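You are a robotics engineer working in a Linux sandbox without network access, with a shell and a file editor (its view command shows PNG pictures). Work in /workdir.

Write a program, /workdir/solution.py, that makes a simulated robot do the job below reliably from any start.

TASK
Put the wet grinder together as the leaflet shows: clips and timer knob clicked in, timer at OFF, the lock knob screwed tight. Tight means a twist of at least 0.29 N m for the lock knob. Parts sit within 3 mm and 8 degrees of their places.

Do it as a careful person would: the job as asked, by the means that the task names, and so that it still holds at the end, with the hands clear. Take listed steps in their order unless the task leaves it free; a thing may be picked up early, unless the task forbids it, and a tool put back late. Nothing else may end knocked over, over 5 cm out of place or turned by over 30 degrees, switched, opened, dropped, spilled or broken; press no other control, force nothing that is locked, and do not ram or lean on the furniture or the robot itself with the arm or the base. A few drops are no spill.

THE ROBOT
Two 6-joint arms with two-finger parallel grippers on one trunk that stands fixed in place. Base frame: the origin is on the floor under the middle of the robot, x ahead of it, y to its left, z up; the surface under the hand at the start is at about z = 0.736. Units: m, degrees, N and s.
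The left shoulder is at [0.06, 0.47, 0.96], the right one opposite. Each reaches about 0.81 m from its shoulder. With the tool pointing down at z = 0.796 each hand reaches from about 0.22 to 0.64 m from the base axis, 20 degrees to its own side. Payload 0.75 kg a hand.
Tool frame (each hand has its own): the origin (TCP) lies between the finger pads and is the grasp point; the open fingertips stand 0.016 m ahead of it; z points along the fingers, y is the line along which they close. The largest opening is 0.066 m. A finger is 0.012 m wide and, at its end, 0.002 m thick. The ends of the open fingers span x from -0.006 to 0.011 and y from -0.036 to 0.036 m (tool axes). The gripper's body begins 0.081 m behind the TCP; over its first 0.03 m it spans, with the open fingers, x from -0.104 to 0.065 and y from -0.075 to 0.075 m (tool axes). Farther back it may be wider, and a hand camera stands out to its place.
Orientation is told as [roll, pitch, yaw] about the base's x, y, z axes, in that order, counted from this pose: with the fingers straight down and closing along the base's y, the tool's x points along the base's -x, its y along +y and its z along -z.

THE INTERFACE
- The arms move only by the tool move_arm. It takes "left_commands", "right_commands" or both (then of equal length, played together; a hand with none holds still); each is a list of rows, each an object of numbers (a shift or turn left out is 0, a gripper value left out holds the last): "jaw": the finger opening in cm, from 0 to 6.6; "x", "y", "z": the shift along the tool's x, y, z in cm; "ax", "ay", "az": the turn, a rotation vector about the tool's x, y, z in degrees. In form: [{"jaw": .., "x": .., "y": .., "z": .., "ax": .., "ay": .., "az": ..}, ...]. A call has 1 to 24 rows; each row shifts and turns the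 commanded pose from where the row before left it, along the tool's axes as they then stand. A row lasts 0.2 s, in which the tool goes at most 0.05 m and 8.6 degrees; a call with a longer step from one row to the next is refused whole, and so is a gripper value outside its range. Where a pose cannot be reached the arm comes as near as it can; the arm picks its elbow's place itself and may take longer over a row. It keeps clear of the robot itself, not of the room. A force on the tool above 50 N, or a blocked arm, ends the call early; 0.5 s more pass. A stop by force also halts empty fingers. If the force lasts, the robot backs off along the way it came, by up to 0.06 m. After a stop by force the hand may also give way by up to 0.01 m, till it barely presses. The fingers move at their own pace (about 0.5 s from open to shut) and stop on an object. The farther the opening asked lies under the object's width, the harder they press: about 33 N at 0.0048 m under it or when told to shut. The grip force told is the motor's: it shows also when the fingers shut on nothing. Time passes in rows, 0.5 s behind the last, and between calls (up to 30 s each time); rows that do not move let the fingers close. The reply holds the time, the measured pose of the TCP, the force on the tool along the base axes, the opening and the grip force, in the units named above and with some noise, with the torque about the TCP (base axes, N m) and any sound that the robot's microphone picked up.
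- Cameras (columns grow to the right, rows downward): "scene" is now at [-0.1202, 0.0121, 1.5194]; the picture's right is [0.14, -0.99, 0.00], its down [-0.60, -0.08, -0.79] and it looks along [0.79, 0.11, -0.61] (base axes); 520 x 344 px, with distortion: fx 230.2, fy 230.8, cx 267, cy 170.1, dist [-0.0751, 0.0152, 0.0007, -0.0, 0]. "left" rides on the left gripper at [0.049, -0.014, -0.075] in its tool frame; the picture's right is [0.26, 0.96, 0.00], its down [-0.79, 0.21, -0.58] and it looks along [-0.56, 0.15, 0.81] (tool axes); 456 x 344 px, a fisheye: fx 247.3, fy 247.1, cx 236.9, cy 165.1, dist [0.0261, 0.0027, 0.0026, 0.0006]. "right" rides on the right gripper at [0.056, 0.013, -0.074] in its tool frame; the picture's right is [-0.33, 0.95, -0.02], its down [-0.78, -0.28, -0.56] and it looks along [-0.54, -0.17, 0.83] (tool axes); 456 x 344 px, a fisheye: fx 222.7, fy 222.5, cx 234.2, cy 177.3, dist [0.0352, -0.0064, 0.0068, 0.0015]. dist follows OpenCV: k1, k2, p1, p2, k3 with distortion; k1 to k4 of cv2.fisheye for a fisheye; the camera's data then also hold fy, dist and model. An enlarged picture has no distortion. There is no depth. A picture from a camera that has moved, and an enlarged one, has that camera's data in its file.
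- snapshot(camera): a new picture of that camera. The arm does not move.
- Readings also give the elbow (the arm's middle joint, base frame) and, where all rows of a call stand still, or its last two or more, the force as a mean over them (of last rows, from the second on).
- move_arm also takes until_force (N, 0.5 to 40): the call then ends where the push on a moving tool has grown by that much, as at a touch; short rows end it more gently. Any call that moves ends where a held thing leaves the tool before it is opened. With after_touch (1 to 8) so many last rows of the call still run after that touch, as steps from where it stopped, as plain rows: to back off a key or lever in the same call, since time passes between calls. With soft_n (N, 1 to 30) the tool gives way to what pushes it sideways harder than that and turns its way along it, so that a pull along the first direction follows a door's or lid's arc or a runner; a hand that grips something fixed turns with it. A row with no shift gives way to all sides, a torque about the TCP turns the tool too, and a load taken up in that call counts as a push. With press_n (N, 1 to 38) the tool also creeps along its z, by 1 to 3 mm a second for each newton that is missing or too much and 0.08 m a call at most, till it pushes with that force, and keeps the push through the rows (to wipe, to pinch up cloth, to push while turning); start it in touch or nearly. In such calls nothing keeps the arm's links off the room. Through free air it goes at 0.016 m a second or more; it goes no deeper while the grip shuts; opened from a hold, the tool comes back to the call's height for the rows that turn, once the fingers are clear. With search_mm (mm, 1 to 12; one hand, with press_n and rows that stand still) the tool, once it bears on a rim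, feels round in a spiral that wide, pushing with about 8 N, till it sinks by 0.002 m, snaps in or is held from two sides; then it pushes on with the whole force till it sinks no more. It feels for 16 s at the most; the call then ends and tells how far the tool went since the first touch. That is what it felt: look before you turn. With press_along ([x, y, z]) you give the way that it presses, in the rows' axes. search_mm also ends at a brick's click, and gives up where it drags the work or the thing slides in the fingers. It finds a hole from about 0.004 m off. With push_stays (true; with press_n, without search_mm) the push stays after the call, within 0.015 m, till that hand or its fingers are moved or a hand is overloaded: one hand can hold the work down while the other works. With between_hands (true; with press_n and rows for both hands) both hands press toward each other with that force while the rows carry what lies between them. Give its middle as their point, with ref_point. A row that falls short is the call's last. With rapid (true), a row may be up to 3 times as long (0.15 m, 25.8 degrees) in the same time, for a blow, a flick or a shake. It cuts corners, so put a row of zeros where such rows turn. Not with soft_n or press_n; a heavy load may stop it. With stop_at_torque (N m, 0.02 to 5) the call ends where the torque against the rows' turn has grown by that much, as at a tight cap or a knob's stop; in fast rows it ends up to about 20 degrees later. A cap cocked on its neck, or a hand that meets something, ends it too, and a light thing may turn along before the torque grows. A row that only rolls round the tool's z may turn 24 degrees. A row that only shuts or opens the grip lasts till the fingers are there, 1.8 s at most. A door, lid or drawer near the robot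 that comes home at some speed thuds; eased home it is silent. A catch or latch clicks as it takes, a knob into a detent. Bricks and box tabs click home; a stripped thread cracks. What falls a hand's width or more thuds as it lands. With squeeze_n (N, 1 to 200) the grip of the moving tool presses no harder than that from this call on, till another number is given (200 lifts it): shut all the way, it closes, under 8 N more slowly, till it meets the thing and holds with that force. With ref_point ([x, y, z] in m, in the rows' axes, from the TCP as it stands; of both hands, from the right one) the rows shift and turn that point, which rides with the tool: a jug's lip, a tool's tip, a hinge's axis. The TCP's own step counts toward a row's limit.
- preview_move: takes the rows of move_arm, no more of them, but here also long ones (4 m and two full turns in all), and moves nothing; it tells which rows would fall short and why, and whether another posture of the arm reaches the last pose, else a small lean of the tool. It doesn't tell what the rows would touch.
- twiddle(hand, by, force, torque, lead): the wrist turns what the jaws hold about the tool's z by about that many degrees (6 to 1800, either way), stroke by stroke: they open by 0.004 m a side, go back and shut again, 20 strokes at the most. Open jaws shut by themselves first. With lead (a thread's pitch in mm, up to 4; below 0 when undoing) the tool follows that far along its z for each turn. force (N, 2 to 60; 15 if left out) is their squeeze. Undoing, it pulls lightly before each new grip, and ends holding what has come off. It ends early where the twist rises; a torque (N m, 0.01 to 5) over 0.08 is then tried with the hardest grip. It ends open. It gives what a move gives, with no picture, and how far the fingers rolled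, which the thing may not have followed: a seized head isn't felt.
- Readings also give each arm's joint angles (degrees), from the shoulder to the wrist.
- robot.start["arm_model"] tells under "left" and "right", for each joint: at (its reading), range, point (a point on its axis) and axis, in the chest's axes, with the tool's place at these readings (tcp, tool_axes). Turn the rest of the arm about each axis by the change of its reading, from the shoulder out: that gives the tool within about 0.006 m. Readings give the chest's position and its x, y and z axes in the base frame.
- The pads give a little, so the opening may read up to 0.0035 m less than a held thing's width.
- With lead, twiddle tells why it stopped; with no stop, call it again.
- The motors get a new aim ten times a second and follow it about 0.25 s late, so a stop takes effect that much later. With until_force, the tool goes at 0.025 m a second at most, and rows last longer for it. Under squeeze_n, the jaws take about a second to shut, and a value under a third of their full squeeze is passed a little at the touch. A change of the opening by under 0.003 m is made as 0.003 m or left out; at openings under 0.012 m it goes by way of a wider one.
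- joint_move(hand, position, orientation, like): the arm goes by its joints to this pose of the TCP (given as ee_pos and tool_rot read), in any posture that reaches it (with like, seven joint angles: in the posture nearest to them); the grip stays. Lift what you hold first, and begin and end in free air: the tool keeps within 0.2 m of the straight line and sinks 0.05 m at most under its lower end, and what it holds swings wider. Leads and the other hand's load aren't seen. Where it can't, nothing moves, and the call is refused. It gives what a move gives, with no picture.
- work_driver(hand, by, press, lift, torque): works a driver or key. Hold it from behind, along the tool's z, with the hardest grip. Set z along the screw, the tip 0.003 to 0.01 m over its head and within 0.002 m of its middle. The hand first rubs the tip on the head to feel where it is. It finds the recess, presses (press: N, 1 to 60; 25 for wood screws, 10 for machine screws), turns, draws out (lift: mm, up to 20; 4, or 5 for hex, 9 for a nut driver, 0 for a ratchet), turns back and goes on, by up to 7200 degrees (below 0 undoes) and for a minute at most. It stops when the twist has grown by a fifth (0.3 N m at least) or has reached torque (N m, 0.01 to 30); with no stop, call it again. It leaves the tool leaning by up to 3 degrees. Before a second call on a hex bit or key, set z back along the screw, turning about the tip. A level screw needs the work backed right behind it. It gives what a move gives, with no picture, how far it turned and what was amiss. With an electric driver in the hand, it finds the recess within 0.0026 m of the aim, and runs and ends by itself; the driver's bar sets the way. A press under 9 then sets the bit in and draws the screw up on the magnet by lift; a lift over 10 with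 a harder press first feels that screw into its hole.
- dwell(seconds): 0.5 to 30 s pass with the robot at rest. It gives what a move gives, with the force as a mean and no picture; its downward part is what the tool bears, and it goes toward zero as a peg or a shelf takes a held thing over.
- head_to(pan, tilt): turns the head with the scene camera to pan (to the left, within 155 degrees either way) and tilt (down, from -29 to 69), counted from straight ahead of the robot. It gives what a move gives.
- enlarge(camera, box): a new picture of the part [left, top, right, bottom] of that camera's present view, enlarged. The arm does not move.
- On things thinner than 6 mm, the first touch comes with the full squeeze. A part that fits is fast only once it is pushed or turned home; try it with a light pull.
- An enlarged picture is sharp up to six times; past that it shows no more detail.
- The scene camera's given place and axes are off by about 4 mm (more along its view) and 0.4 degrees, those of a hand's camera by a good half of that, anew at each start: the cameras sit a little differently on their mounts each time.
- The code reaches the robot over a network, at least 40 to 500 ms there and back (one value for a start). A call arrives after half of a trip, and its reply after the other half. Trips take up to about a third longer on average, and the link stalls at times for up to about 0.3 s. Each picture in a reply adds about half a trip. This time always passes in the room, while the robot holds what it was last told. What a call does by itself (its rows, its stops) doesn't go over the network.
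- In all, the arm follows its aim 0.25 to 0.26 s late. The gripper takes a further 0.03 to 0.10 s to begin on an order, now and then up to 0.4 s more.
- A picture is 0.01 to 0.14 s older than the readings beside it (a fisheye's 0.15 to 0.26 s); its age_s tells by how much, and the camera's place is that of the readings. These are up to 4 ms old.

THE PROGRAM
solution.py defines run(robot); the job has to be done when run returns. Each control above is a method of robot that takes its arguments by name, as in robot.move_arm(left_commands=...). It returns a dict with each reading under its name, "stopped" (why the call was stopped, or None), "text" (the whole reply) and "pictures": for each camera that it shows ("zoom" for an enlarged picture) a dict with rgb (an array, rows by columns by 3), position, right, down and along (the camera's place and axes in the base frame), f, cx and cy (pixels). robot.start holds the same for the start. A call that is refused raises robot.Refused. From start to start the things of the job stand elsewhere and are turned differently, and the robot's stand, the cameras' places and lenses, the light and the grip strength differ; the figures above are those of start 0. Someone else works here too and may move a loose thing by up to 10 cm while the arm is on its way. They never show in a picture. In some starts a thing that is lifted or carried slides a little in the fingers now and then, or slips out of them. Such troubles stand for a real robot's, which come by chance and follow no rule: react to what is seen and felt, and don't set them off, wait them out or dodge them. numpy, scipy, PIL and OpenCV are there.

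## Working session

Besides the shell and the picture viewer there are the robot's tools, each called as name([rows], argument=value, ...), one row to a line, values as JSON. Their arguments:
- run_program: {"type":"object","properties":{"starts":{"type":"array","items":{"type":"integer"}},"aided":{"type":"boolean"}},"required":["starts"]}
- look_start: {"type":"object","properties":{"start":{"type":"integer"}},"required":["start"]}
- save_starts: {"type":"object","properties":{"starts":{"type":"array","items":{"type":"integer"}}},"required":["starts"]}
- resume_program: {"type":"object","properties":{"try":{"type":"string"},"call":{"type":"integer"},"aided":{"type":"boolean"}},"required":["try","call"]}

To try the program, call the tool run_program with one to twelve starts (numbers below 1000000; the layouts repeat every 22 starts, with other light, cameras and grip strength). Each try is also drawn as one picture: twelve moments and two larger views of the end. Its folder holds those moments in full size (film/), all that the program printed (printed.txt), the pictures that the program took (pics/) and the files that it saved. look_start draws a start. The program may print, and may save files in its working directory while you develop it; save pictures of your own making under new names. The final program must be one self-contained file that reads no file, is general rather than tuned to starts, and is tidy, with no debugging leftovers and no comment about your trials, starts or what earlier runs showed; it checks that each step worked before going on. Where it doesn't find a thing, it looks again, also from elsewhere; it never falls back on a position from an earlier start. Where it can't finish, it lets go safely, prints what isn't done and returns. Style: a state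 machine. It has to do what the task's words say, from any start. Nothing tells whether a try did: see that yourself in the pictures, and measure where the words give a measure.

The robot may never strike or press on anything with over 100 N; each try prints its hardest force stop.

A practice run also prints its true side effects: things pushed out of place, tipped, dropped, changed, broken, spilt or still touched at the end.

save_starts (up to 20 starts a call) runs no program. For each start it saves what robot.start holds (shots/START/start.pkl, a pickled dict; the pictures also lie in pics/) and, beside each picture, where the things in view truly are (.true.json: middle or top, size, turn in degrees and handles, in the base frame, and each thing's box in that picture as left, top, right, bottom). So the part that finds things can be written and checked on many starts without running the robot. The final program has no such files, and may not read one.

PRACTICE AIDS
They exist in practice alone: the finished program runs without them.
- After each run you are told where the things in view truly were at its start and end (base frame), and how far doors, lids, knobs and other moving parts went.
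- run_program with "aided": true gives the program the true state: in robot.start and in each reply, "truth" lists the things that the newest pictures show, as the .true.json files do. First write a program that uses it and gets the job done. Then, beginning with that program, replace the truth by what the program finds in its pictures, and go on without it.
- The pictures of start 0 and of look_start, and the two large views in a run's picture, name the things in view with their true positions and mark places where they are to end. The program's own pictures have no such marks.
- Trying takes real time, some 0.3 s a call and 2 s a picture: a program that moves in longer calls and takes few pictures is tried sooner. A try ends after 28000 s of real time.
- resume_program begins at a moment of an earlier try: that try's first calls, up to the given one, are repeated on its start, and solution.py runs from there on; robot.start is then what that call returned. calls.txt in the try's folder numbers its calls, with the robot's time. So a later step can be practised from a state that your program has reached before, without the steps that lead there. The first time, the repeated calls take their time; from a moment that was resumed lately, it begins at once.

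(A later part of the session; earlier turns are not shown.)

```bash
cd /workdir && sed -n 331,704p src/70_job.py
```

```text
                return

    # states: one part after the other

    def choose(self):
        """Decides what the next part of the leaflet needs."""
        self.rounds, self.stage = self.rounds + 1, self.choose
        if not self.todo or self.rounds > 3 * PATIENCE or self.setbacks > PATIENCE:
            return self.finish
        part = self.part
        if self.ear.snapped and (part.name == "clip" or part.seated()):
            return self.tick_off
        if not part.found:
            return self.find
        if part.seated() and not part.teeters() and self.presses < (5 if part.name == "clip" else 3):
            return {"clip": self.click, "timer knob": self.click, "lock knob": self.screw}.get(part.name, self.tick_off)
        if part.name == "sleeve" and abs(self.skew()) > 4 * DEG:
            self.spin = -self.skew()
            return self.turn_cradle
        taken = [other.seat.T for other in self.scene.named(part.name) if other.done]
        plans = []
        for T in part.sized(part.kind.seats):
            if not any(np.allclose(T, other, atol=0.01) for other in taken):
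                part.seat = Frame(T, self.scene.named(part.kind.on)[0])
                plans.append(self.planner.plan(part))
        self.plan = plan = min(plans, key=lambda plan: plan.cost)
        if plan.cost > (80 if self.setbacks else 40):
            return self.examine
        part.seat, self.spin = plan.seat, plan.spin
        note("plan", part.name, plan.arm.side, plan.cost, 180 - tilt_of(plan.hand) / DEG, plan.stopover is not None, plan.spin / DEG)
        return self.turn_cradle if plan.spin else self.pick

    def look_round(self):
        """Looks from the head, with the hands out of the way, for all that is missing."""
        scene = self.scene
        self.use(None)
        scene.check_base()
        scene.search(scene.head, scene.overview(), scene.parts)
        return self.choose

    def find(self):
        """Looks for the missing part, first from the head and then from the hands."""
        scene, part = self.scene, self.part
        self.look_round()
        for k, target in enumerate(scene.hiding_places(part)):
            if part.found:
                break
            self.use(self.nearer(target))
            turn = 40 * ((k + self.setbacks) % 3 - 1)
            steep = part.handled and scene.in_drum(target)
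            if steep and self.peer(target, 0.25, turn / 2, 30, 150 * (-1) ** k) or self.peer(target, 0.32, turn, 10):
                view = scene.eyes[self.arm].whole()
                self.look(view=view)
                scene.search(scene.eyes[self.arm], view, [part])
        if not part.found:
            raise Trouble(f"the {part.name} is not to be seen")
        return self.choose

    def examine(self):
        """Takes closer looks at a part that seems to lie where no hand can take it well."""
        part = self.part
        self.use(self.nearer(part.at))
        views = [(0, 30, 150 * s) if self.scene.in_drum(part.at) else (40 * s, 15) for s in (-1, 1)]
        seen = [self.scene.inspect(self.arm, part) for view in views if self.peer(part.at, 0.22, *view)]
        if self.setbacks % 2 or not all(seen):
            part.lose()
        raise Trouble(f"no good hold brings the {part.name} to its place")

    def turn_cradle(self):
        """Turns the cradle by its hub."""
        cradle = self.scene.cradle
        plan = self.planner.stroke(cradle, self.spin, self.arm)
        note("stroke", plan.arm.side, self.spin / DEG, plan.spin / DEG, 180 - tilt_of(plan.hand) / DEG)
        self.close_on(plan)
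        arm = self.arm
        before = arm.hand.world
        arm.push(self.swing(plan.over(0), plan.spin + np.sign(plan.spin) * DEG), 0)
        cradle.T = cradle.T @ pose(R=rot_z(yaw_of(arm.hand.world @ inverse(before))))
        arm.set_jaw(plan.width + PICK_GAP)
        self.rise()
        self.jolt()
        self.look(cradle)
        note("turned", self.skew() / DEG)
        return self.choose

    def pick(self):
        plan, part = self.plan, self.part
        self.planner.failed.append(plan)
        self.close_on(plan)
        self.planner.failed.remove(plan)
        arm = self.arm
        planned = part.seen_from(arm.hand) @ plan.grip
        slid = pose((apply(planned, FINGERTIP) - FINGERTIP) * [1, 0, 1], rot_y(difference(planned, np.eye(4))[4]))
        self.belief.put(arm.grip, arm.hand, pose(FINGERTIP), spread((1, 0.4, 1), 1.5))
        self.belief.put(part, arm.grip, slid @ pose(-FINGERTIP) @ inverse(plan.grip), spread(0, 0))
        arm.held, arm.spent = part, part.name == "stone"
        too_far = part.name == "cover" and not part.handled and arm.q[1] > FAR_OUT + 5 * DEG
        part.handled, part.lost_at_seat, part.last_seen = True, False, []
        plan.hand, self.presses, self.retries, self.stage = arm.hand.world, 0, 0, self.carry
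        if self.ear.snapped:  # it is fast already and needs only to be turned
            self.bearing = plan.hand
            return self.insert
        if too_far:
            return self.draw_near
        self.rise(free=arm.load < LIGHT)
        self.check_held()
        return self.carry

    def draw_near(self):
        """Draws a part that is too far out for the shoulder to lift it nearer, where it is taken anew."""
        table = self.scene.table
        self.arm.trace(self.planner.skimming(self.arm), free=False)
        self.let_go(Frame(self.part.seen_from(table), table))
        return self.choose

    def carry(self):
        arm, part = self.arm, self.part
        if self.plan.stopover is not None:
            return self.set_aside
        self.bearing = self.planner.placing(arm, part.seat.world, part.entry + 7 * MM)
        if self.bearing is None:
            return self.put_back
        if arm.spent and arm.joints(self.bearing)[1] < arm.q[1] - 3 * DEG:
            arm.spent = False
            return self.carry
        if part.name == "lock knob":
            _, self.bearing, self.spin = self.planner.arc(arm, self.bearing, part.seat.at, -np.pi)
        inward = -8 * MM * part.seat.world[:3, 0] * (part.name == "wiper")  # its blade has to pass the drum's rim
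        goal = arm.above(shifted(self.bearing, inward), self.planner.rise(part))
        goal = arm.leaning(arm.tip(goal), 1.5 * DEG * arm.load) @ goal
        self.travel(arm.spared(goal) if arm.spent else goal)
        return self.align

    def set_aside(self):
        """Lays the part down where it can be taken in a better hold or by the other hand."""
        arm, scene, where = self.arm, self.scene, self.plan.stopover
        self.bearing = self.planner.placing(arm, where, HOVER)
        if self.bearing is None:
            return self.put_back
        self.travel(arm.above(self.bearing, 20 * MM))
        self.look_at_held()
        arm.push(arm.line(shifted(self.placing(where), -1.5 * MM * UP), 6 * MM), -UP)
        support = scene.base if where[2, 3] > scene.base.at[2] + 0.06 else scene.table
        mistaken = self.stage == self.put_back and self.rounds > 2
        self.let_go(Frame(inverse(support.world) @ where, support))
        if mistaken and self.part.found:
            self.part.lose()
        return self.choose

    def align(self):
        """Brings the held part exactly over its seat."""
        arm, part, self.stage = self.arm, self.part, self.align
        self.belief.loosen(self.scene.base, spread((0.3, 0.3, 0.1), (0, 0, 0.2)))
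        if part.shape.reach > 0.12:
            self.scene.check_base()
        for attempt in range(4):
            if not self.look_at_held() or self.planner.placing(arm, part.seat.world, 0) is None:
                return self.put_back
            if self.planner.placing(arm, part.seat.world, 0, self.bearing) is None:
                self.stage = self.carry
                raise Trouble(f"the {part.name} has turned in the fingers")
            goal = arm.above(self.placing(self.destination()), part.entry + 7 * MM)
            twist = difference(goal, arm.hand.world)
            note("align", twist / spread(1, 1), difference(self.arm.grip.T, pose(FINGERTIP)) / spread(1, 1))
            if (np.abs(twist) < spread((4, 4, 12), 4.5)).all():
                break
            if attempt and twist[2] < -15 * MM and arm.load < LIGHT:
                self.stage = self.carry
                self.rise(15 * MM, free=False)
                raise Trouble(f"the {part.name} has caught on its way down")
            self.correct(arm.spared(goal))
        self.settle(goal, (1 + 0.5 * arm.load) * MM)
        return self.start_thread if part.name == "lock knob" else self.insert

    def insert(self):
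        """Lowers the part into its seat. One that is well on its way and nearly there may slide the rest by itself."""
        arm, part = self.arm, self.part
        goal, long = self.placing(self.destination()), part.entry > 40 * MM
        short = stop_short(arm, goal, arm.width + RELEASE_GAP, self.scene.obstacles(part), part.kind.slack)[1]
        bites = [bite * MM for bite in ((26, 50) if long else (11,)) if part.entry > 1.8 * bite * MM]
        begun = all(self.lower(arm.above(goal, part.entry - bite), min(0.4 * bite, 14 * MM), 4 * MM) for bite in bites)
        down = begun and self.lower(shifted(goal, short * UP), 4 * MM, (5 + 4 * long) * MM)
        if not (down or begun and self.miss(goal)[2] < min(part.entry - 14 * MM, 0.05 + arm.load)):
            arm.push(arm.line(arm.spared(arm.above(goal, part.entry + 7 * MM)), 6 * MM), 0)
            self.catches += self.skittish()
            if self.catches % 3:
                self.jolt()
                return self.align
            raise Trouble(f"the {part.name} does not go into its place")
        if part.name == "timer knob":
            self.press(goal)
        elif part.name == "clip":
            self.snug(goal)
        return self.release

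    def start_thread(self):
        """Sets the lock knob on the shaft, gives it a first turn and tries with a light pull whether it has found the thread."""
        arm, part = self.arm, self.part
        goal = shifted(self.placing(self.destination()), (part.entry - 3 * MM) * UP)
        arm.push(arm.line(goal, 4 * MM), -4 * UP)
        arm.push(self.swing(goal, self.spin), -3 * UP)
        turned = arm.hand.world
        arm.push(arm.line(shifted(turned, 6 * MM * UP), 3 * MM), 0)
        self.jolt()
        self.check_held()
        note("thread", self.miss(turned) / MM, part.offset(part.seat) / spread(1, 1), arm.force, arm.q / DEG)
        if self.miss(turned)[2] > 2.5 * MM:
            self.rise(10 * MM)
            raise Trouble("the lock knob does not find the thread")
        return self.release

    def release(self):
        part = self.part
        if self.skittish() and not self.ear.snapped:
            self.jolt()
            if self.look_at_held() and np.linalg.norm(part.offset(part.seat)[:2]) > 6 * MM:
                self.rise(part.entry + 7 * MM, free=False)
                raise Trouble(f"the cradle has turned away from the {part.name}")
        self.let_go(part.seat)
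        note("seated", part.name, part.found, part.offset(part.seat) / spread(1, 1))
        return self.choose

    def click(self):
        """Presses a clip or the timer knob home with the shut fingertips."""
        part = self.part
        unsteady = part.name == "clip" and not self.scene.helper
        if unsteady and self.presses:
            return self.steady_cradle
        plan = self.planner.pressing(part, self.arm)
        if plan.spin:
            self.spin = plan.spin
            return self.turn_cradle
        self.use(plan.arm)
        self.presses += 1
        if self.scene.helper:
            self.travel(plan.over(HOVER), jaw=0.04)
            self.belief.loosen(part, spread((0.5, 0.5, 3), 1))
            self.look(part, part.seat.parent)
        self.touch(plan.over(0))
        self.press(plan.over(-3 * MM), 32 if unsteady else 46)
        self.rise(jaw=0.04, jaw_row=2, free=False)
        self.jolt()
        self.belief.loosen(part, spread(1, 1))
        if not (self.look(part, part.seat.parent) or self.ear.snapped):
            part.lose()
        note("clicked", self.ear.snapped, part.found, part.offset(part.seat) / spread(1, 1))
        self.dismiss_helper()
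        return self.choose

    def steady_cradle(self):
        """Under a stiff clip the cradle tips, and the axle takes the push. So the other hand holds the far stone down."""
        scene, clip = self.scene, self.part
        stone = max(scene.named("stone"), key=lambda stone: np.linalg.norm(stone.at - clip.at))
        arm = self.nearer(stone.at) if self.presses == 1 else self.arms[self.presses % 2]
        self.spin = arm.sign * np.pi / 2 - heading_of(stone.at - scene.base.at)
        if abs(self.spin) > 15 * DEG:
            return self.turn_cradle
        self.use(arm)
        self.travel(arm.above(self.planner.steadying(arm, stone), HOVER), jaw=0)
        self.look(scene.cradle)
        self.touch(self.planner.steadying(arm, stone))
        arm.push(np.array([arm.q] * 3), np.outer([12, 21, 29], -UP))
        self.jolt()
        scene.helper, self.arm = arm, None
        return self.click

    def screw(self):
        """Turns the lock knob, stroke by stroke, till it is down on the washer and the twist has risen.

        The fingers act as a slipping clutch: they squeeze only as hard as that twist needs, which spares the thread.
        The last strokes are short, since slipping fingers creep off the knob.
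        """
        part, squeeze = self.part, 18 + 4 * self.setbacks
        plan = self.planner.stroke(part, -150 * DEG, self.arm)
        idle = [0.08 + 0.37 * np.sin(tilt_of(plan.hand))]  # twists that the joints' friction alone shows
        arm, end, twist = plan.arm, plan.turned(plan.spin), 0.0
        for stroke in range(int(12 * 2 * np.pi / abs(plan.spin))):
            angle = max(plan.spin, -DEG * (40 if twist > 0.12 else 75 if part.offset(part.seat)[2] < MM else 360))
            start = end.turned(-angle)
            if stroke:
                back = yaw_of(start.over(0) @ inverse(arm.hand.world))
                arm.follow(self.swing(start.turned(-back).over(0), back))
            (self.grasp if stroke else self.close_on)(start, squeeze)
            arm.push(self.swing(start.over(0), angle), -3 * UP * (stroke < 2))
            twist = arm.torque[2] - np.median(idle)
            if twist > 0.12:
                squeeze = min(1.3 * squeeze, FULL_SQUEEZE)
            else:
                idle.append(arm.torque[2])
            arm.push(np.array([arm.q] * 3), 0, jaw=plan.width + PICK_GAP, jaw_row=1)
            self.jolt()
            self.belief.loosen(part, spread((0, 0, 1), 0))
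            if not self.look(part):
                raise Trouble("the lock knob is not on the shaft")
            note("screw", angle / DEG, twist, np.median(idle), squeeze, part.offset(part.seat)[2] / MM)
            margin = 1.4 if self.setbacks < 3 and squeeze < FULL_SQUEEZE else 1.1
            if twist > margin * TIGHT and part.offset(part.seat)[2] < 1.5 * MM:
                return self.tick_off
        raise Trouble("the lock knob does not get tight")

    def tick_off(self):
        part = self.todo.pop(0)
        part.done, part.found, self.ear.snapped = True, True, False
        offset = part.offset(part.seat) * [1, 1, 0, 0, 0, 1] * part.seated()
        self.belief.put(part, part.seat.parent, nudged(part.seat.T, offset), spread((0.5, 0.5, 0.3), (0.3, 0.3, 1)))
        self.setbacks = self.rounds = self.presses = self.catches = 0
        if part is self.scene.drum:
            self.scene.named("sleeve")[0].found = False  # easily mistaken, and the drum may have hidden the true one
            return self.look_round
        return self.verify if part is self.scene.parts[-1] else self.choose

    def verify(self):
        """With the hands away, looks whether the loose cover has stayed on."""
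        scene, cover = self.scene, self.scene.named("cover")[0]
        self.use(None)
        scene.check_base()
        if scene.in_seat(cover, scene.head):
            return self.finish
        cover.done = False
        cover.lose()
        self.todo.append(cover)
        raise Trouble("the cover has come off")

    # states: after a setback, and at the end

    def recover(self):
        arm = self.arm
        if arm and arm.held:
            self.check_held()
            arm.spent = arm.load > LIGHT
            self.scene.check_base()
            self.jolt()
            self.retries += 1
            if self.retries in (2, 4) and arm.q[1] > FAR_OUT and self.stage != self.align:
                return self.draw_near
            return self.stage if self.retries < 3 + 2 * arm.load and self.setbacks < PATIENCE else self.put_back
        if arm:
            arm.set_jaw(min(arm.width + RELEASE_GAP, WIDEST))
        self.dismiss_helper()
        self.use(None)
        if self.scene.base.found:
            self.scene.check_base()
        return self.stage

    def put_back(self):
        """Sets the held part down on a free place, or else where it was taken."""
        arm, part, table, self.stage = self.arm, self.part, self.scene.table, self.put_back
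        self.planner.failed.append(self.plan)
        self.plan.stopover = self.planner.resting_place(arm)
        if self.plan.stopover is not None:
            return self.set_aside
        self.travel(arm.above(self.plan.hand, 20 * MM))
        arm.push(arm.line(self.plan.hand, 5 * MM), -UP)
        self.let_go(Frame(part.seen_from(table), table))
        return self.choose

    def give_up(self):
        """Lowers what is still held onto whatever is under it and opens the fingers."""
        arm = self.arm
        if arm and arm.held:
            points, obstacles = apply(arm.held.world, arm.held.cloud()), self.scene.obstacles(arm.held)
            drop = next(z for z in np.arange(0, 1, 2 * MM) if distances(points - z * UP, obstacles, 2 * MM).min() < MM)
            arm.push(arm.line(shifted(arm.hand.world, -drop * UP), 8 * MM), 0)
            arm.held = None
            arm.set_jaw(arm.width + RELEASE_GAP)
        return self.finish

    def finish(self):
        self.dismiss_helper()
        self.use(None)


def run(robot):
    Job(robot).run()
```

```bash
cd /workdir && cat src/60_planner.py
```

```text
# ---------------------------------------------------------------- planning holds and ways

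PICK_GAP, RELEASE_GAP = 14 * MM, 7 * MM  # how much wider than a part the fingers open
HOVER = 35 * MM
ANY = (-np.inf, np.inf)
LEDGE = [pose(R=rot_z(a * DEG)) @ place(-133, 0, BASE_TOP + 27.9) for a in (-24, -12, 0, 12)]  # for a stone, beside the drum


def distances(points, obstacles, limit):
    low, high = (f(points.reshape(-1, 3), axis=0) for f in (np.min, np.max))
    near = [body for body in obstacles
            if np.linalg.norm(body.middle - np.clip(body.middle, low, high)) < 1.1 * body.shape.reach + limit]
    return np.min([np.full(points.shape[:-1], limit)] + [body.distance(points, limit) for body in near], axis=0)


def strain(arm, poses, care, shoulder=ANY):
    """How awkward hand poses are for an arm whose shoulder should stay in a range; infinite where it does not reach them.

    The more care a heavy load or a fine fit needs, the more a stretched elbow counts.
    """
    q = arm.joints(poses)
    _, _, elbow, roll, pitch, spin = np.moveaxis(np.abs(q) / DEG, -1, 0)
    cost = ((0.12 + care) * (np.maximum(56 - elbow, 0) / 10) ** 2 + (np.maximum(47 - elbow, 0) / 9) ** 2
            + 0.2 * (roll / 70) ** 2 + 0.2 * (np.maximum(28 - pitch, 0) / 8) ** 2 + 0.25 * (spin / 140) ** 4)
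    cost = cost + np.minimum(0.6 * np.abs(q[..., 1] - np.clip(q[..., 1], *shoulder)) / DEG, 5)
    return np.where(leeway(q) > 1.5 * DEG, cost, np.inf)


def crowding(arm, T, opening, obstacles, most=5 * MM, every=1):
    """How tight it is around the hand in a pose; infinite where it does not fit."""
    points, need = (values[::every] for values in arm.cloud(min(opening, WIDEST)))
    gaps = distances(apply(T, points), obstacles, 2 * most)
    for shaft in [apply(inverse(T), body.point(SHAFT)) for body in obstacles if body.name == "base"]:
        gaps, need = np.r_[gaps, arm.palm.shape.distance(shaft).min() - 3 * MM], np.r_[need, most]
    room = min((gaps / np.minimum(need, most)).min(), gaps.min() / MM)
    return 1.5 * (2 - room) ** 3 + 100 * max(0.7 - room, 0) ** 2 if gaps.min() > -0.5 * most else np.inf


def stop_short(arm, T, opening, obstacles, slack, berth=5 * MM, every=1):
    """The cost of the lack of room around a pose, and how far over it, up to a slack, the hand best stops."""
    best = (np.inf, 0.0)
    for height in np.arange(slack, -MM, -5 * MM):
        cost = crowding(arm, shifted(T, height * UP), opening, obstacles, berth, every)
        best = min(best, (cost + 400 * height, height))
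        if cost >= best[0]:
            break
    return best


class Options:
    """The poses in which a hand can hold a part that stands somewhere, by hold and by like turn of the part.

    Each of the helps is a cost, a spin of the cradle and a motion that brings the hand where the arm reaches better.
    """
    slack = 0.0  # how much higher the hand may stay where room is short

    def __init__(self, arm, part, where, grips, widths, extra, rise, obstacles, helps=(), shoulder=ANY):
        care = part.mass
        if part.name == "clip" and np.allclose(where, part.seat.world):
            care, where, obstacles = 1.0, part.goal, [body for body in obstacles if body.name != "stone"]
        self.arm, self.widths, self.obstacles, self.berth = arm, widths, obstacles, part.kind.berth
        self.poses = (where @ part.sized(part.kind.alike))[None] @ grips[:, None]
        slant = self.poses[..., 2, 1]
        self.cost = np.where((self.poses[..., 2, 2] < 0.05) & (np.abs(slant) < 0.6), extra[:, None] + (slant / 0.3) ** 2, np.inf)
        fair = np.isfinite(self.cost)
        helps = [(0, 0, np.eye(4)), *helps]
        costs = [cost + sum(strain(arm, pose(z * UP) @ motion @ self.poses[fair], care, shoulder) for z in (0, rise))
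                 for cost, _, motion in helps]
        self.spins = np.zeros(fair.shape)
        self.spins[fair] = np.array([spin for _, spin, _ in helps])[np.argmin(costs, axis=0)]
        self.cost[fair] += np.min(costs, axis=0)
        self.crowding, self.checks = np.zeros(fair.shape), np.zeros(fair.shape, int)

    def spin(self, hold):
        return self.spins[hold, self.cost[hold].argmin()]

    def best(self, hold=None):
        """The cost, the hold and the pose of the best option; the room is checked only as far as is needed."""
        while True:
            h = self.cost.min(1).argmin() if hold is None else hold
            index = h, self.cost[h].argmin()
            if self.checks[index] == 2 or np.isinf(self.cost[index]):
                return self.cost[index], h, self.poses[index]
            every = 1 if self.checks[index] else 11
            cost = stop_short(self.arm, self.poses[index], self.widths[h], self.obstacles, self.slack, self.berth, every)[0]
            self.cost[index] += cost - self.crowding[index]
            self.crowding[index], self.checks[index] = cost, self.checks[index] + 1

    def favour(self, other, weight):
        """Prefers, for each hold, the poses in which the wrist stands as in the other's best."""
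        best = other.poses[range(len(other.cost)), other.cost.argmin(1)]
        self.cost += weight * ((self.arm.joints(self.poses) - self.arm.joints(best[:, None]))[..., [3, 5]] ** 2).sum(-1)

    def shun(self, hands):
        """Makes the poses dearer in which the hand is turned as in one of these."""
        for hand in hands:
            self.cost += 2 * ((self.poses[..., :3, :3] * hand[:3, :3]).sum((-1, -2)) > 1 + 2 * np.cos(20 * DEG))

    def by_hold(self):
        return np.array([self.best(h)[0] for h in range(len(self.cost))])


class Plan:
    """Which arm takes a part in which hold, where it sets it down on the way, and how far the cradle is spun for it."""

    def __init__(self, cost, arm, part, hold, hand, stopover=None, spin=0.0):
        self.cost, self.arm, self.part, self.stopover, self.spin = cost, arm, part, stopover, spin
        self.width = part.kind.holds[hold].width * part.scale
        self.seat, self.hand, self.grip = part.seat, hand, inverse(part.world) @ hand

    def over(self, height):
        """The hand's pose at a height over its hold on the part as that now stands."""
        return self.arm.above(self.part.world @ self.grip, height)

    def turned(self, angle):
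        """The same plan with the hand farther round the part's axis."""
        plan = copy.copy(self)
        plan.grip = pose(R=rot_z(angle)) @ self.grip
        plan.hand = self.part.world @ plan.grip
        return plan


class Planner:
    def __init__(self, scene):
        self.scene = scene
        self.uneven = []  # places on the boards where nothing should be set down
        self.failed = []  # plans that did not work out
        self.fouling = {}  # by arm and kind: how near the hand comes to the part itself in each hold

    def rise(self, part):
        """How high over its seat a part is free to move sideways."""
        bottom = apply(part.seat.world, part.cloud())[:, 2].min()
        rim = self.scene.drum.point(self.scene.drum.shape.top * UP)[2] if "cradle" in (part.name, part.kind.on) else 0
        return max(part.entry, rim - bottom) + 10 * MM

    def options(self, arm, part, where, gap, rise, extra, helps=(), shoulder=ANY):
        grips = self.grips(part, part.kind.holds)
        widths = [hold.width * part.scale + gap for hold in part.kind.holds]
        if (arm, part.kind) not in self.fouling:
            self.fouling[arm, part.kind] = np.array([crowding(arm, part.world @ T, width - gap + PICK_GAP, [part], 2.5 * MM)
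                                                     for T, width in zip(grips, widths)])
        return Options(arm, part, where, grips, widths, extra + self.fouling[arm, part.kind], rise,
                       self.scene.obstacles(part), helps, shoulder)

    @staticmethod
    def shoulder_ranges(arm, part, point):
        """The shoulder's angles for taking a part at a point and for setting it down. It may not lift a stone far out."""
        if part.name != "stone":
            return ANY, ANY
        angle = np.clip(arm.joints(tool_pose(point, heading_of(point - arm.root[:3, 3]), 22 * DEG))[1], 28 * DEG, 47 * DEG)
        return (-np.inf, angle), (angle, np.inf)

    @staticmethod
    def grips(part, holds):
        grips = part.sized([hold.T for hold in holds])
        grips[:, :3, 3] += (part.scale - 1) * grips[:, :3, :3] @ FINGERTIP
        return grips

    def spins(self, part):
        angles = np.arange(-180, 180, 15) * DEG if part.kind.on == "cradle" else []
        return [(1 + 0.5 * abs(angle), angle, about(self.scene.base.at, rot_z(angle))) for angle in angles]

    def plan(self, part):
        """The easiest way to bring a part to its seat."""
        arms, own = self.scene.arms, np.array([hold.cost for hold in part.kind.holds])
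        if part.mass > HEAVY:
            arms = [min(arms, key=lambda arm: np.linalg.norm(part.at - arm.shoulder.at))]
        take, seat, lower, plans = {}, {}, {}, []
        for arm in arms:
            higher, lower[arm] = self.shoulder_ranges(arm, part, part.at)
            take[arm] = self.options(arm, part, part.world, PICK_GAP, HOVER, 0 * own, [(3, 0, arm.leaning(part.at, 12 * DEG))], higher)
            take[arm].shun([plan.hand for plan in self.failed if plan.arm is arm and plan.part is part])
            options = self.options(arm, part, part.seat.world, RELEASE_GAP, part.entry + 7 * MM, own, self.spins(part), lower[arm])
            options.slack = part.kind.slack
            seat[arm] = options.by_hold()
            take[arm].favour(options, 0.4 * (part.mass > HEAVY))
            costs = take[arm].by_hold() + seat[arm]
            h = costs.argmin()
            plans.append(Plan(costs[h], arm, part, *take[arm].best(h)[1:], spin=options.spin(h)))
        best, detour = min(plans, key=lambda plan: plan.cost), 5.0
        if best.cost > detour + min(costs.min() for costs in seat.values()):
            legs = []
            for where in self.stopovers(part):
                down = [self.options(arm, part, where, RELEASE_GAP, HOVER, take[arm].cost.min(1) + detour, (), lower[arm])
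                        for arm in arms if np.isfinite(take[arm].cost).any()]
                up = [self.options(arm, part, where, PICK_GAP, HOVER, seat[arm], (), self.shoulder_ranges(arm, part, where[:3, 3])[0])
                      for arm in arms if np.isfinite(seat[arm]).any()]
                legs += [(a.cost.min() + b.cost.min(), a, b, where) for a in down for b in up
                         if a.cost.min() + b.cost.min() < best.cost]
            for bound, down, up, where in sorted(legs, key=lambda leg: leg[0]):
                if bound > best.cost - 0.5:
                    break
                if down.cost.min() + up.best()[0] < best.cost and down.best()[0] + up.best()[0] < best.cost:
                    best = Plan(down.best()[0] + up.best()[0], down.arm, part, *take[down.arm].best(down.best()[1])[1:], where)
        return best

    def stopovers(self, part):
        """Free places on the boards, the base and the fitted cover where a part can lie for a new hold."""
        scene, base = self.scene, self.scene.base
        radius = np.linalg.norm(part.shape.half[:2])
        top = base.shape.solids[0].corners
        middle, half = (top.max(0) + top.min(0)) / 2, np.ptp(top, axis=0) / 2 - radius - 6 * MM
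        rim = [middle + half * (x, y, 0) for s in (-1, 1) for t in np.linspace(-0.85, 0.85, 7) for x, y in ((s, t), (t, s))]
        rim += list(0.06 * Round.spokes(1, 0.7))
        spots = scene.ground(np.vstack([base.point(rim), GRID[::3, ::3].reshape(-1, 3)]), part)
        foot = radius * (0.65 if part.name == "stone" else 1) + 4 * MM
        around = scene.ground(spots[:, None] + foot * Round.spokes(1, 0.7), part, -3 * MM)
        free = distances(spots + 8 * MM * UP, scene.known(part, base), 0.1) > radius + 8 * MM
        free &= (np.ptp(around[..., 2], axis=1) < MM) & (spots[:, 2] > scene.table.at[2] + MM)
        for point in self.uneven + [base.at, scene.drum.at]:
            free &= np.linalg.norm((spots - point)[:, :2], axis=1) > radius + 0.07
        free &= np.linalg.norm(spots - base.point(MM * np.array(STUB)), axis=1) > radius + 8 * MM
        free |= (around[..., 2] > base.point(0.17 * UP)[2]).all(1)
        far = np.max([np.linalg.norm((spots - arm.root[:3, 3])[:, :2], axis=1) for arm in scene.arms], axis=0)
        on_base = np.arange(len(spots)) < len(rim)
        chosen, free = list(np.flatnonzero(free & on_base)), free & ~on_base
        for _ in range(16):
            if free.any():
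                chosen.append(np.where(free, far, np.inf).argmin())
                free &= np.linalg.norm(spots - spots[chosen[-1]], axis=1) > 0.03
        rest = part.kind.rests[0]
        ledge = [T for T in base.world @ base.sized(LEDGE) if distances(T[:3, 3], scene.known(part, base, scene.drum), 0.1) > radius]
        return ledge * (part.name == "stone") + [part.resting(spots[k], rot_z(yaw * DEG) @ rest)
                                                 for k in chosen for yaw in np.arange(0, part.kind.period(rest), 20)]

    def settings(self, arm, where, rise):
        """The options for setting down the held part as it now lies in the hand."""
        return Options(arm, arm.held, where, arm.hand.seen_from(arm.held)[None], [arm.width + RELEASE_GAP], np.zeros(1),
                       rise, self.scene.obstacles(arm.held), [(4, 0, arm.leaning(where[:3, 3], 4 * DEG))],
                       (arm.q[1], np.inf) if arm.spent else ANY)

    def placing(self, arm, where, rise, like=None):
        """The best pose of the hand, or the one like a given pose, for setting down the held part at a place, if there is one."""
        options = self.settings(arm, where, rise)
        options.slack = arm.held.kind.slack
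        if like is not None:
            likeness = (options.poses[..., :3, :3] * like[:3, :3]).sum((-1, -2))
            options.cost[likeness < likeness.max()] = np.inf
        cost, _, T = options.best()
        return T if cost < np.inf else None

    def resting_place(self, arm):
        """The free place where the held part is most easily set down, if there is one."""
        places = [(self.settings(arm, where, HOVER), where) for where in self.stopovers(arm.held)]
        best = (np.inf, None)
        for options, where in sorted(places, key=lambda place: place[0].cost.min()):
            if options.cost.min() < best[0] and options.best()[0] < best[0]:
                best = (options.best()[0], where)
        return best[1]

    def pressing(self, part, busy):
        """The plan for pressing on a part with the shut fingertips."""
        presses, plans = CLIP_PRESSES if part.name == "clip" else KNOB_PRESSES, []
        helps = [(0.4 * cost, spin, motion) for cost, spin, motion in self.spins(part) if not self.scene.helper]
        for arm in (arm for arm in self.scene.arms if arm is not self.scene.helper):
            extra = np.array([press.cost for press in presses]) + 0.5 * (arm is not busy)
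            options = Options(arm, part, part.world, self.grips(part, presses), 0 * extra, extra, 10 * MM,
                              self.scene.obstacles(part), helps)
            cost, h, T = options.best()
            plans.append(Plan(cost, arm, part, 0, T, spin=options.spin(h)))
        return self.cheapest(plans, f"no hand can press the {part.name}")

    def steadying(self, arm, stone):
        """The pose in which shut fingertips rest on a stone's outer end, leaning away from the other hand."""
        outward = unit((stone.at - self.scene.cradle.at) * FLAT)
        R = rotation(25 * DEG * np.cross(UP, outward)) @ rot_z(heading_of(outward) - arm.sign * np.pi / 2) @ FINGERS_DOWN
        return pose(stone.at + stone.scale * (14 * outward + 28 * UP) * MM - R @ FINGERTIP, R)

    @staticmethod
    def cheapest(plans, complaint):
        best = min(plans, key=lambda plan: plan.cost)
        if np.isinf(best.cost):
            raise Trouble(complaint)
        return best

    # drawing things nearer

    def base_shift(self, worth):
        """The straight shift that brings the base nearest to the arms, clear of all else, if it gains enough reach."""
        scene, base = self.scene, self.scene.base
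        foot = base.shape.solids[1]
        outline = foot.surface(0.02)
        outline = outline[(outline[:, 2] < 2 * MM) & (foot.distance(outline + 0.02 * UP) > -MM)]
        outline = base.point(np.vstack([outline + z * UP for z in (-0.04, 0.005, 0.015, 0.04)]))
        shifts = np.array([(x, y, 0) for x in np.arange(0, -0.2, -0.005) for y in np.arange(-0.08, 0.081, 0.005)])
        length, moved = np.linalg.norm(shifts, axis=1), outline + shifts[:, None]
        overhang = (np.polyval(scene.front, moved[..., 1]) - moved[..., 0]).max(1)
        left, right = (np.linalg.norm((base.at + shifts - arm.root[:3, 3])[:, :2], axis=1) for arm in scene.arms)
        cost = (np.maximum(right, 0.53) + 1.5 * np.maximum(right, 0.6) + 0.4 * np.maximum(left, 0.53)
                + np.maximum(left, 0.6) + 3 * np.maximum(left, 0.62) + 0.1 * length + 1.2 * np.maximum(overhang, 0))
        free = (overhang < 40 * MM) & (moved[..., 0].min(1) > 0.205) & (cost < cost[length.argmin()] - worth) & (length > 9 * MM)
        needs = [(other, other.distance(outline, (3 if other in scene.boards else 8) * MM).min() - MM)
                 for other in scene.boards + scene.known(base)]
        for shift in shifts[free][np.argsort(cost[free])]:
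            if all(other.distance(outline + share * shift, 8 * MM).min() > need
                   for share in np.linspace(1, 0, 12) for other, need in needs):
                return shift
        return None

    def pulling(self, shift, busy):
        """The plan for taking the base by its shaft so as to shift it, if an arm reaches."""
        base, plans = self.scene.base, []
        for arm in self.scene.arms:
            own = np.array([hold.cost for hold in base.kind.holds]) + 0.3 * (arm is not busy)
            options = self.options(arm, base, base.world, 2 * PICK_GAP, HOVER, own)
            options.cost += 4 * (1 - (options.poses[..., :3, 1] @ unit(shift)) ** 2)
            options.cost += 2 * (arm.joints(options.poses)[..., 5] / (100 * DEG)) ** 4
            cost, h, T = options.best()
            plans += [Plan(cost, arm, base, h, T)] * int(cost < np.inf)
        return min(plans, key=lambda plan: plan.cost, default=None)

    @staticmethod
    def towing(arm, step):
        """Postures that draw the fingertips along a step.

        The hand swings round them, so that waist and wrist do the work and shoulder and elbow stand still.
        """
        T, shoulder, postures = arm.hand.world, arm.shoulder.at * FLAT, []
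        tip, wrist = apply(T, np.array([FINGERTIP, -WRIST * UP])) * FLAT
        reach, hand = np.linalg.norm(wrist - shoulder), np.linalg.norm(wrist - tip)
        side = np.sign(np.cross(shoulder - tip, wrist - tip)[2])
        for share in eased(int(np.linalg.norm(step) / (4 * MM)) + 3):
            inward = shoulder - tip - share * step
            cos = (inward @ inward + hand ** 2 - reach ** 2) / (2 * np.linalg.norm(inward) * hand)
            turn = heading_of(inward) + side * np.arccos(np.clip(cos, -1, 1)) - heading_of(wrist - tip)
            q = arm.joints(shifted(about(tip, rot_z(turn)) @ T, share * step))
            if not -0.35 < cos < 1 or leeway(q) < 0:
                break
            postures.append(np.r_[q[0], arm.q[1:3], q[3:]])
        return np.array(postures)

    def skimming(self, arm):
        """Postures in which the elbow raises the held part a little, it is towed nearer as far as there is room, and set down."""
        part, obstacles, bend = arm.held, self.scene.obstacles(arm.held), np.eye(6)[2] * DEG
        points = np.vstack([apply(part.seen_from(arm.hand), part.cloud()), arm.cloud(arm.width)[0][::3]])

        def room(q):
            return distances(apply(arm.pose_at(q), points), obstacles, 10 * MM).min()

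        way = [arm.q - bend, arm.q - 2.5 * bend]
        for q in self.towing(arm, 0.1 * unit((arm.shoulder.at - part.at) * FLAT)):
            if room(q - 2.5 * bend) < 5 * MM:
                break
            way.append(q - 2.5 * bend)
        while room(way[-1]) > 0 and leeway(way[-1]) > -3 * DEG:
            way.append(way[-1] + 0.4 * bend)
        return np.array(way)

    # turning things on the shaft

    @staticmethod
    def arc(arm, T, hub, angle):
        """How a hand that holds something as in T best turns it about the vertical: a cost, where it starts, how far it gets."""
        step = np.copysign(5 * DEG, angle)
        ring = np.array([about(hub, rot_z(k * step)) for k in range(144)]) @ T
        costs = strain(arm, ring, 0)
        costs[1:][np.abs(np.diff(arm.joints(ring), axis=0)).max(1) > 15 * DEG] = np.inf
        for count in range(min(int(angle / step) + 1, 60), 0, -1):
            worst = np.lib.stride_tricks.sliding_window_view(costs, count + 1).max(1)
            if worst.min() < 0.75:
                return worst.min(), ring[worst.argmin()], step * min(angle / step, count)
        return np.inf, T, 0.0

    def stroke(self, part, angle, busy):
        """The plan for taking a part that sits on the shaft so as to turn it by as much of an angle as can be."""
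        plans = []
        for arm in self.scene.arms:
            options = self.options(arm, part, part.world, PICK_GAP, 0, np.array([hold.cost for hold in part.kind.holds]))
            for h in np.unique(options.poses[:, 0, 2, 0].round(1), return_index=True)[1]:
                cost, T, spin = self.arc(arm, options.poses[h, 0], part.at, angle)
                cost += part.kind.holds[h].cost + 0.5 * (arm is not busy) + 2 * abs(angle) / max(abs(spin), DEG)
                cost += crowding(arm, T, options.widths[h], self.scene.obstacles()) + strain(arm, shifted(T, HOVER * UP), 0)
                plans.append(Plan(cost, arm, part, h, T, spin=spin))
        return self.cheapest(plans, f"no hand can turn the {part.name}")

    # ways through free air

    @staticmethod
    def ladder(arm, q, ceiling):
        """Postures that raise the hand step by step, drawing it in where the arm does not reach."""
        rungs, T = [q], arm.pose_at(q)
        while T[2, 3] < ceiling:
            T = arm.above(T, 15 * MM)
            for _ in range(12):
                q = arm.joints(T)
                if q[4] >= min(18 * DEG, rungs[0][4]) and abs(q[3] - rungs[-1][3]) < 15 * DEG:
                    break
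                T = pose(T[:3, 3], arm.pose_at(np.r_[q[:3], rungs[-1][3:]])[:3, :3])
            if leeway(q) < -2 * DEG:
                break
            rungs.append(q)
        return np.array(rungs)

    @staticmethod
    def paced(corners, pace):
        """Postures, one for each row, along a line of postures, with a rest at its peak for the shoulder to get there."""
        corners = np.vstack([np.linspace(a, b, int(np.abs(b - a).max() / 0.1) + 2)[:-1]
                             for a, b in zip(corners, corners[1:])] + [corners[-1:]])
        poses = [forward(q)[0] for q in corners]
        steps = np.array([difference(b, a) for a, b in zip(poses, poses[1:])])
        rows = np.max([np.linalg.norm(steps[:, :3], axis=1) / 0.042, np.linalg.norm(steps[:, 3:], axis=1) / (7.8 * DEG),
                       np.abs(np.diff(corners, axis=0)).max(1) / (14 * DEG)], axis=0) / pace
        way = np.r_[0, np.cumsum(rows + 1e-6)]
        peak = (corners[:, 1] + corners[:, 2] / 2).argmin()
        stations = np.sort(np.r_[eased(int(way[-1]) + 3) * way[-1], [way[peak]] * 4 * int(0.01 < way[peak] < way[-1] - 0.01)])
        return np.array([np.interp(stations, way, joint) for joint in corners.T]).T

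    def route(self, arm, goal, jaw, lift):
        """Postures that raise the hand by at least the lift and lead it, with what it holds, over everything to a pose."""
        widths = np.linspace(arm.width, min(jaw, WIDEST), int(abs(jaw - arm.width) / 0.025 + 1.8))
        points, obstacles = np.vstack([arm.cloud(width)[0][::3] for width in widths]), self.scene.obstacles(arm.held)
        if arm.held:
            points = np.vstack([points, apply(arm.held.seen_from(arm.hand), arm.held.cloud())])
        if leeway(arm.joints(goal)) < -2 * DEG:
            raise Trouble(f"the {arm.side} arm does not reach that far")
        ladders = [self.ladder(arm, q, self.scene.table.at[2] + 0.36) for q in (arm.q, arm.joints(goal))]
        heights = [np.array([arm.pose_at(q)[2, 3] for q in ladder]) for ladder in ladders]
        best = (-np.inf, 0, 0)
        for level in np.arange(min(h[0] for h in heights), max(h[-1] for h in heights) + 0.02, 0.02):
            i, j = (min((h < max(level, h[0] + least)).sum(), len(h) - 1) for h, least in zip(heights, (lift, 0)))
            corners = self.crossing(arm, ladders[0][i], ladders[1][j])
            way = np.vstack([np.linspace(a, b, int(np.abs((b - a) * [3, 3, 2, 1, 1, 0.5]).max() / 0.1) + 2)
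                             for a, b in zip(corners, corners[1:])])
            need = (30 if len(corners) > 2 and arm.load < LIGHT else 17 + 1.5 * arm.load) * MM  # a quick, stretched arm sinks
            room = min(distances(apply(arm.pose_at(self.levelled(arm, q, goal)), points), obstacles, need).min() for q in way)
            best = max(best, (room - need - 0.01 * level, i, j))
            if room >= min(need, 0.1 * np.abs(corners[-1] - corners[0]).max() - 2 * MM):
                break
        _, i, j = best
        corners = np.vstack([ladders[0][:i], self.crossing(arm, ladders[0][i], ladders[1][j]), ladders[1][:j][::-1]])
        return np.array([self.levelled(arm, q, goal) for q in self.paced(corners, 0.55 if arm.load > LIGHT else 1.0)])

    @staticmethod
    def crossing(arm, a, b):
        """The corners of the way between two postures.

        Where it is stretched, the arm first goes up in shoulder and elbow, then down in both.
        """
        if min(a[2], b[2]) > arm.stretched - 3 * DEG * (arm.load < LIGHT):
            return np.array([a, b])
        foot = a + (b - a) * np.clip((a[2] - arm.stretched) / (a[2] - b[2] + 1e-9), 0, 1)
        start, end = (foot, b) if b[2] < a[2] else (a, foot)
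        top = (end if b[2] < a[2] else start).copy()
        top[1:3] = np.minimum(start, end)[1:3] - 0.6 * DEG * (arm.load > LIGHT and not arm.spent)
        top[4] = min(top[4] + ((end if b[2] < a[2] else start) - top).sum(), HIGHEST[4])
        return np.array([a, start, top, end, b])

    @staticmethod
    def levelled(arm, q, goal):
        """The posture with the wrist set so that the hand leans as much as at its goal and a heavy load stays level."""
        if arm.load < HEAVY:
            return q
        T = arm.pose_at(q)
        upright = rotation(np.cross(T[:3, :3] @ goal[2, :3], UP))
        return np.r_[q[:3], arm.joints(about(apply(T, -WRIST * UP), upright) @ T)[3:]]
```

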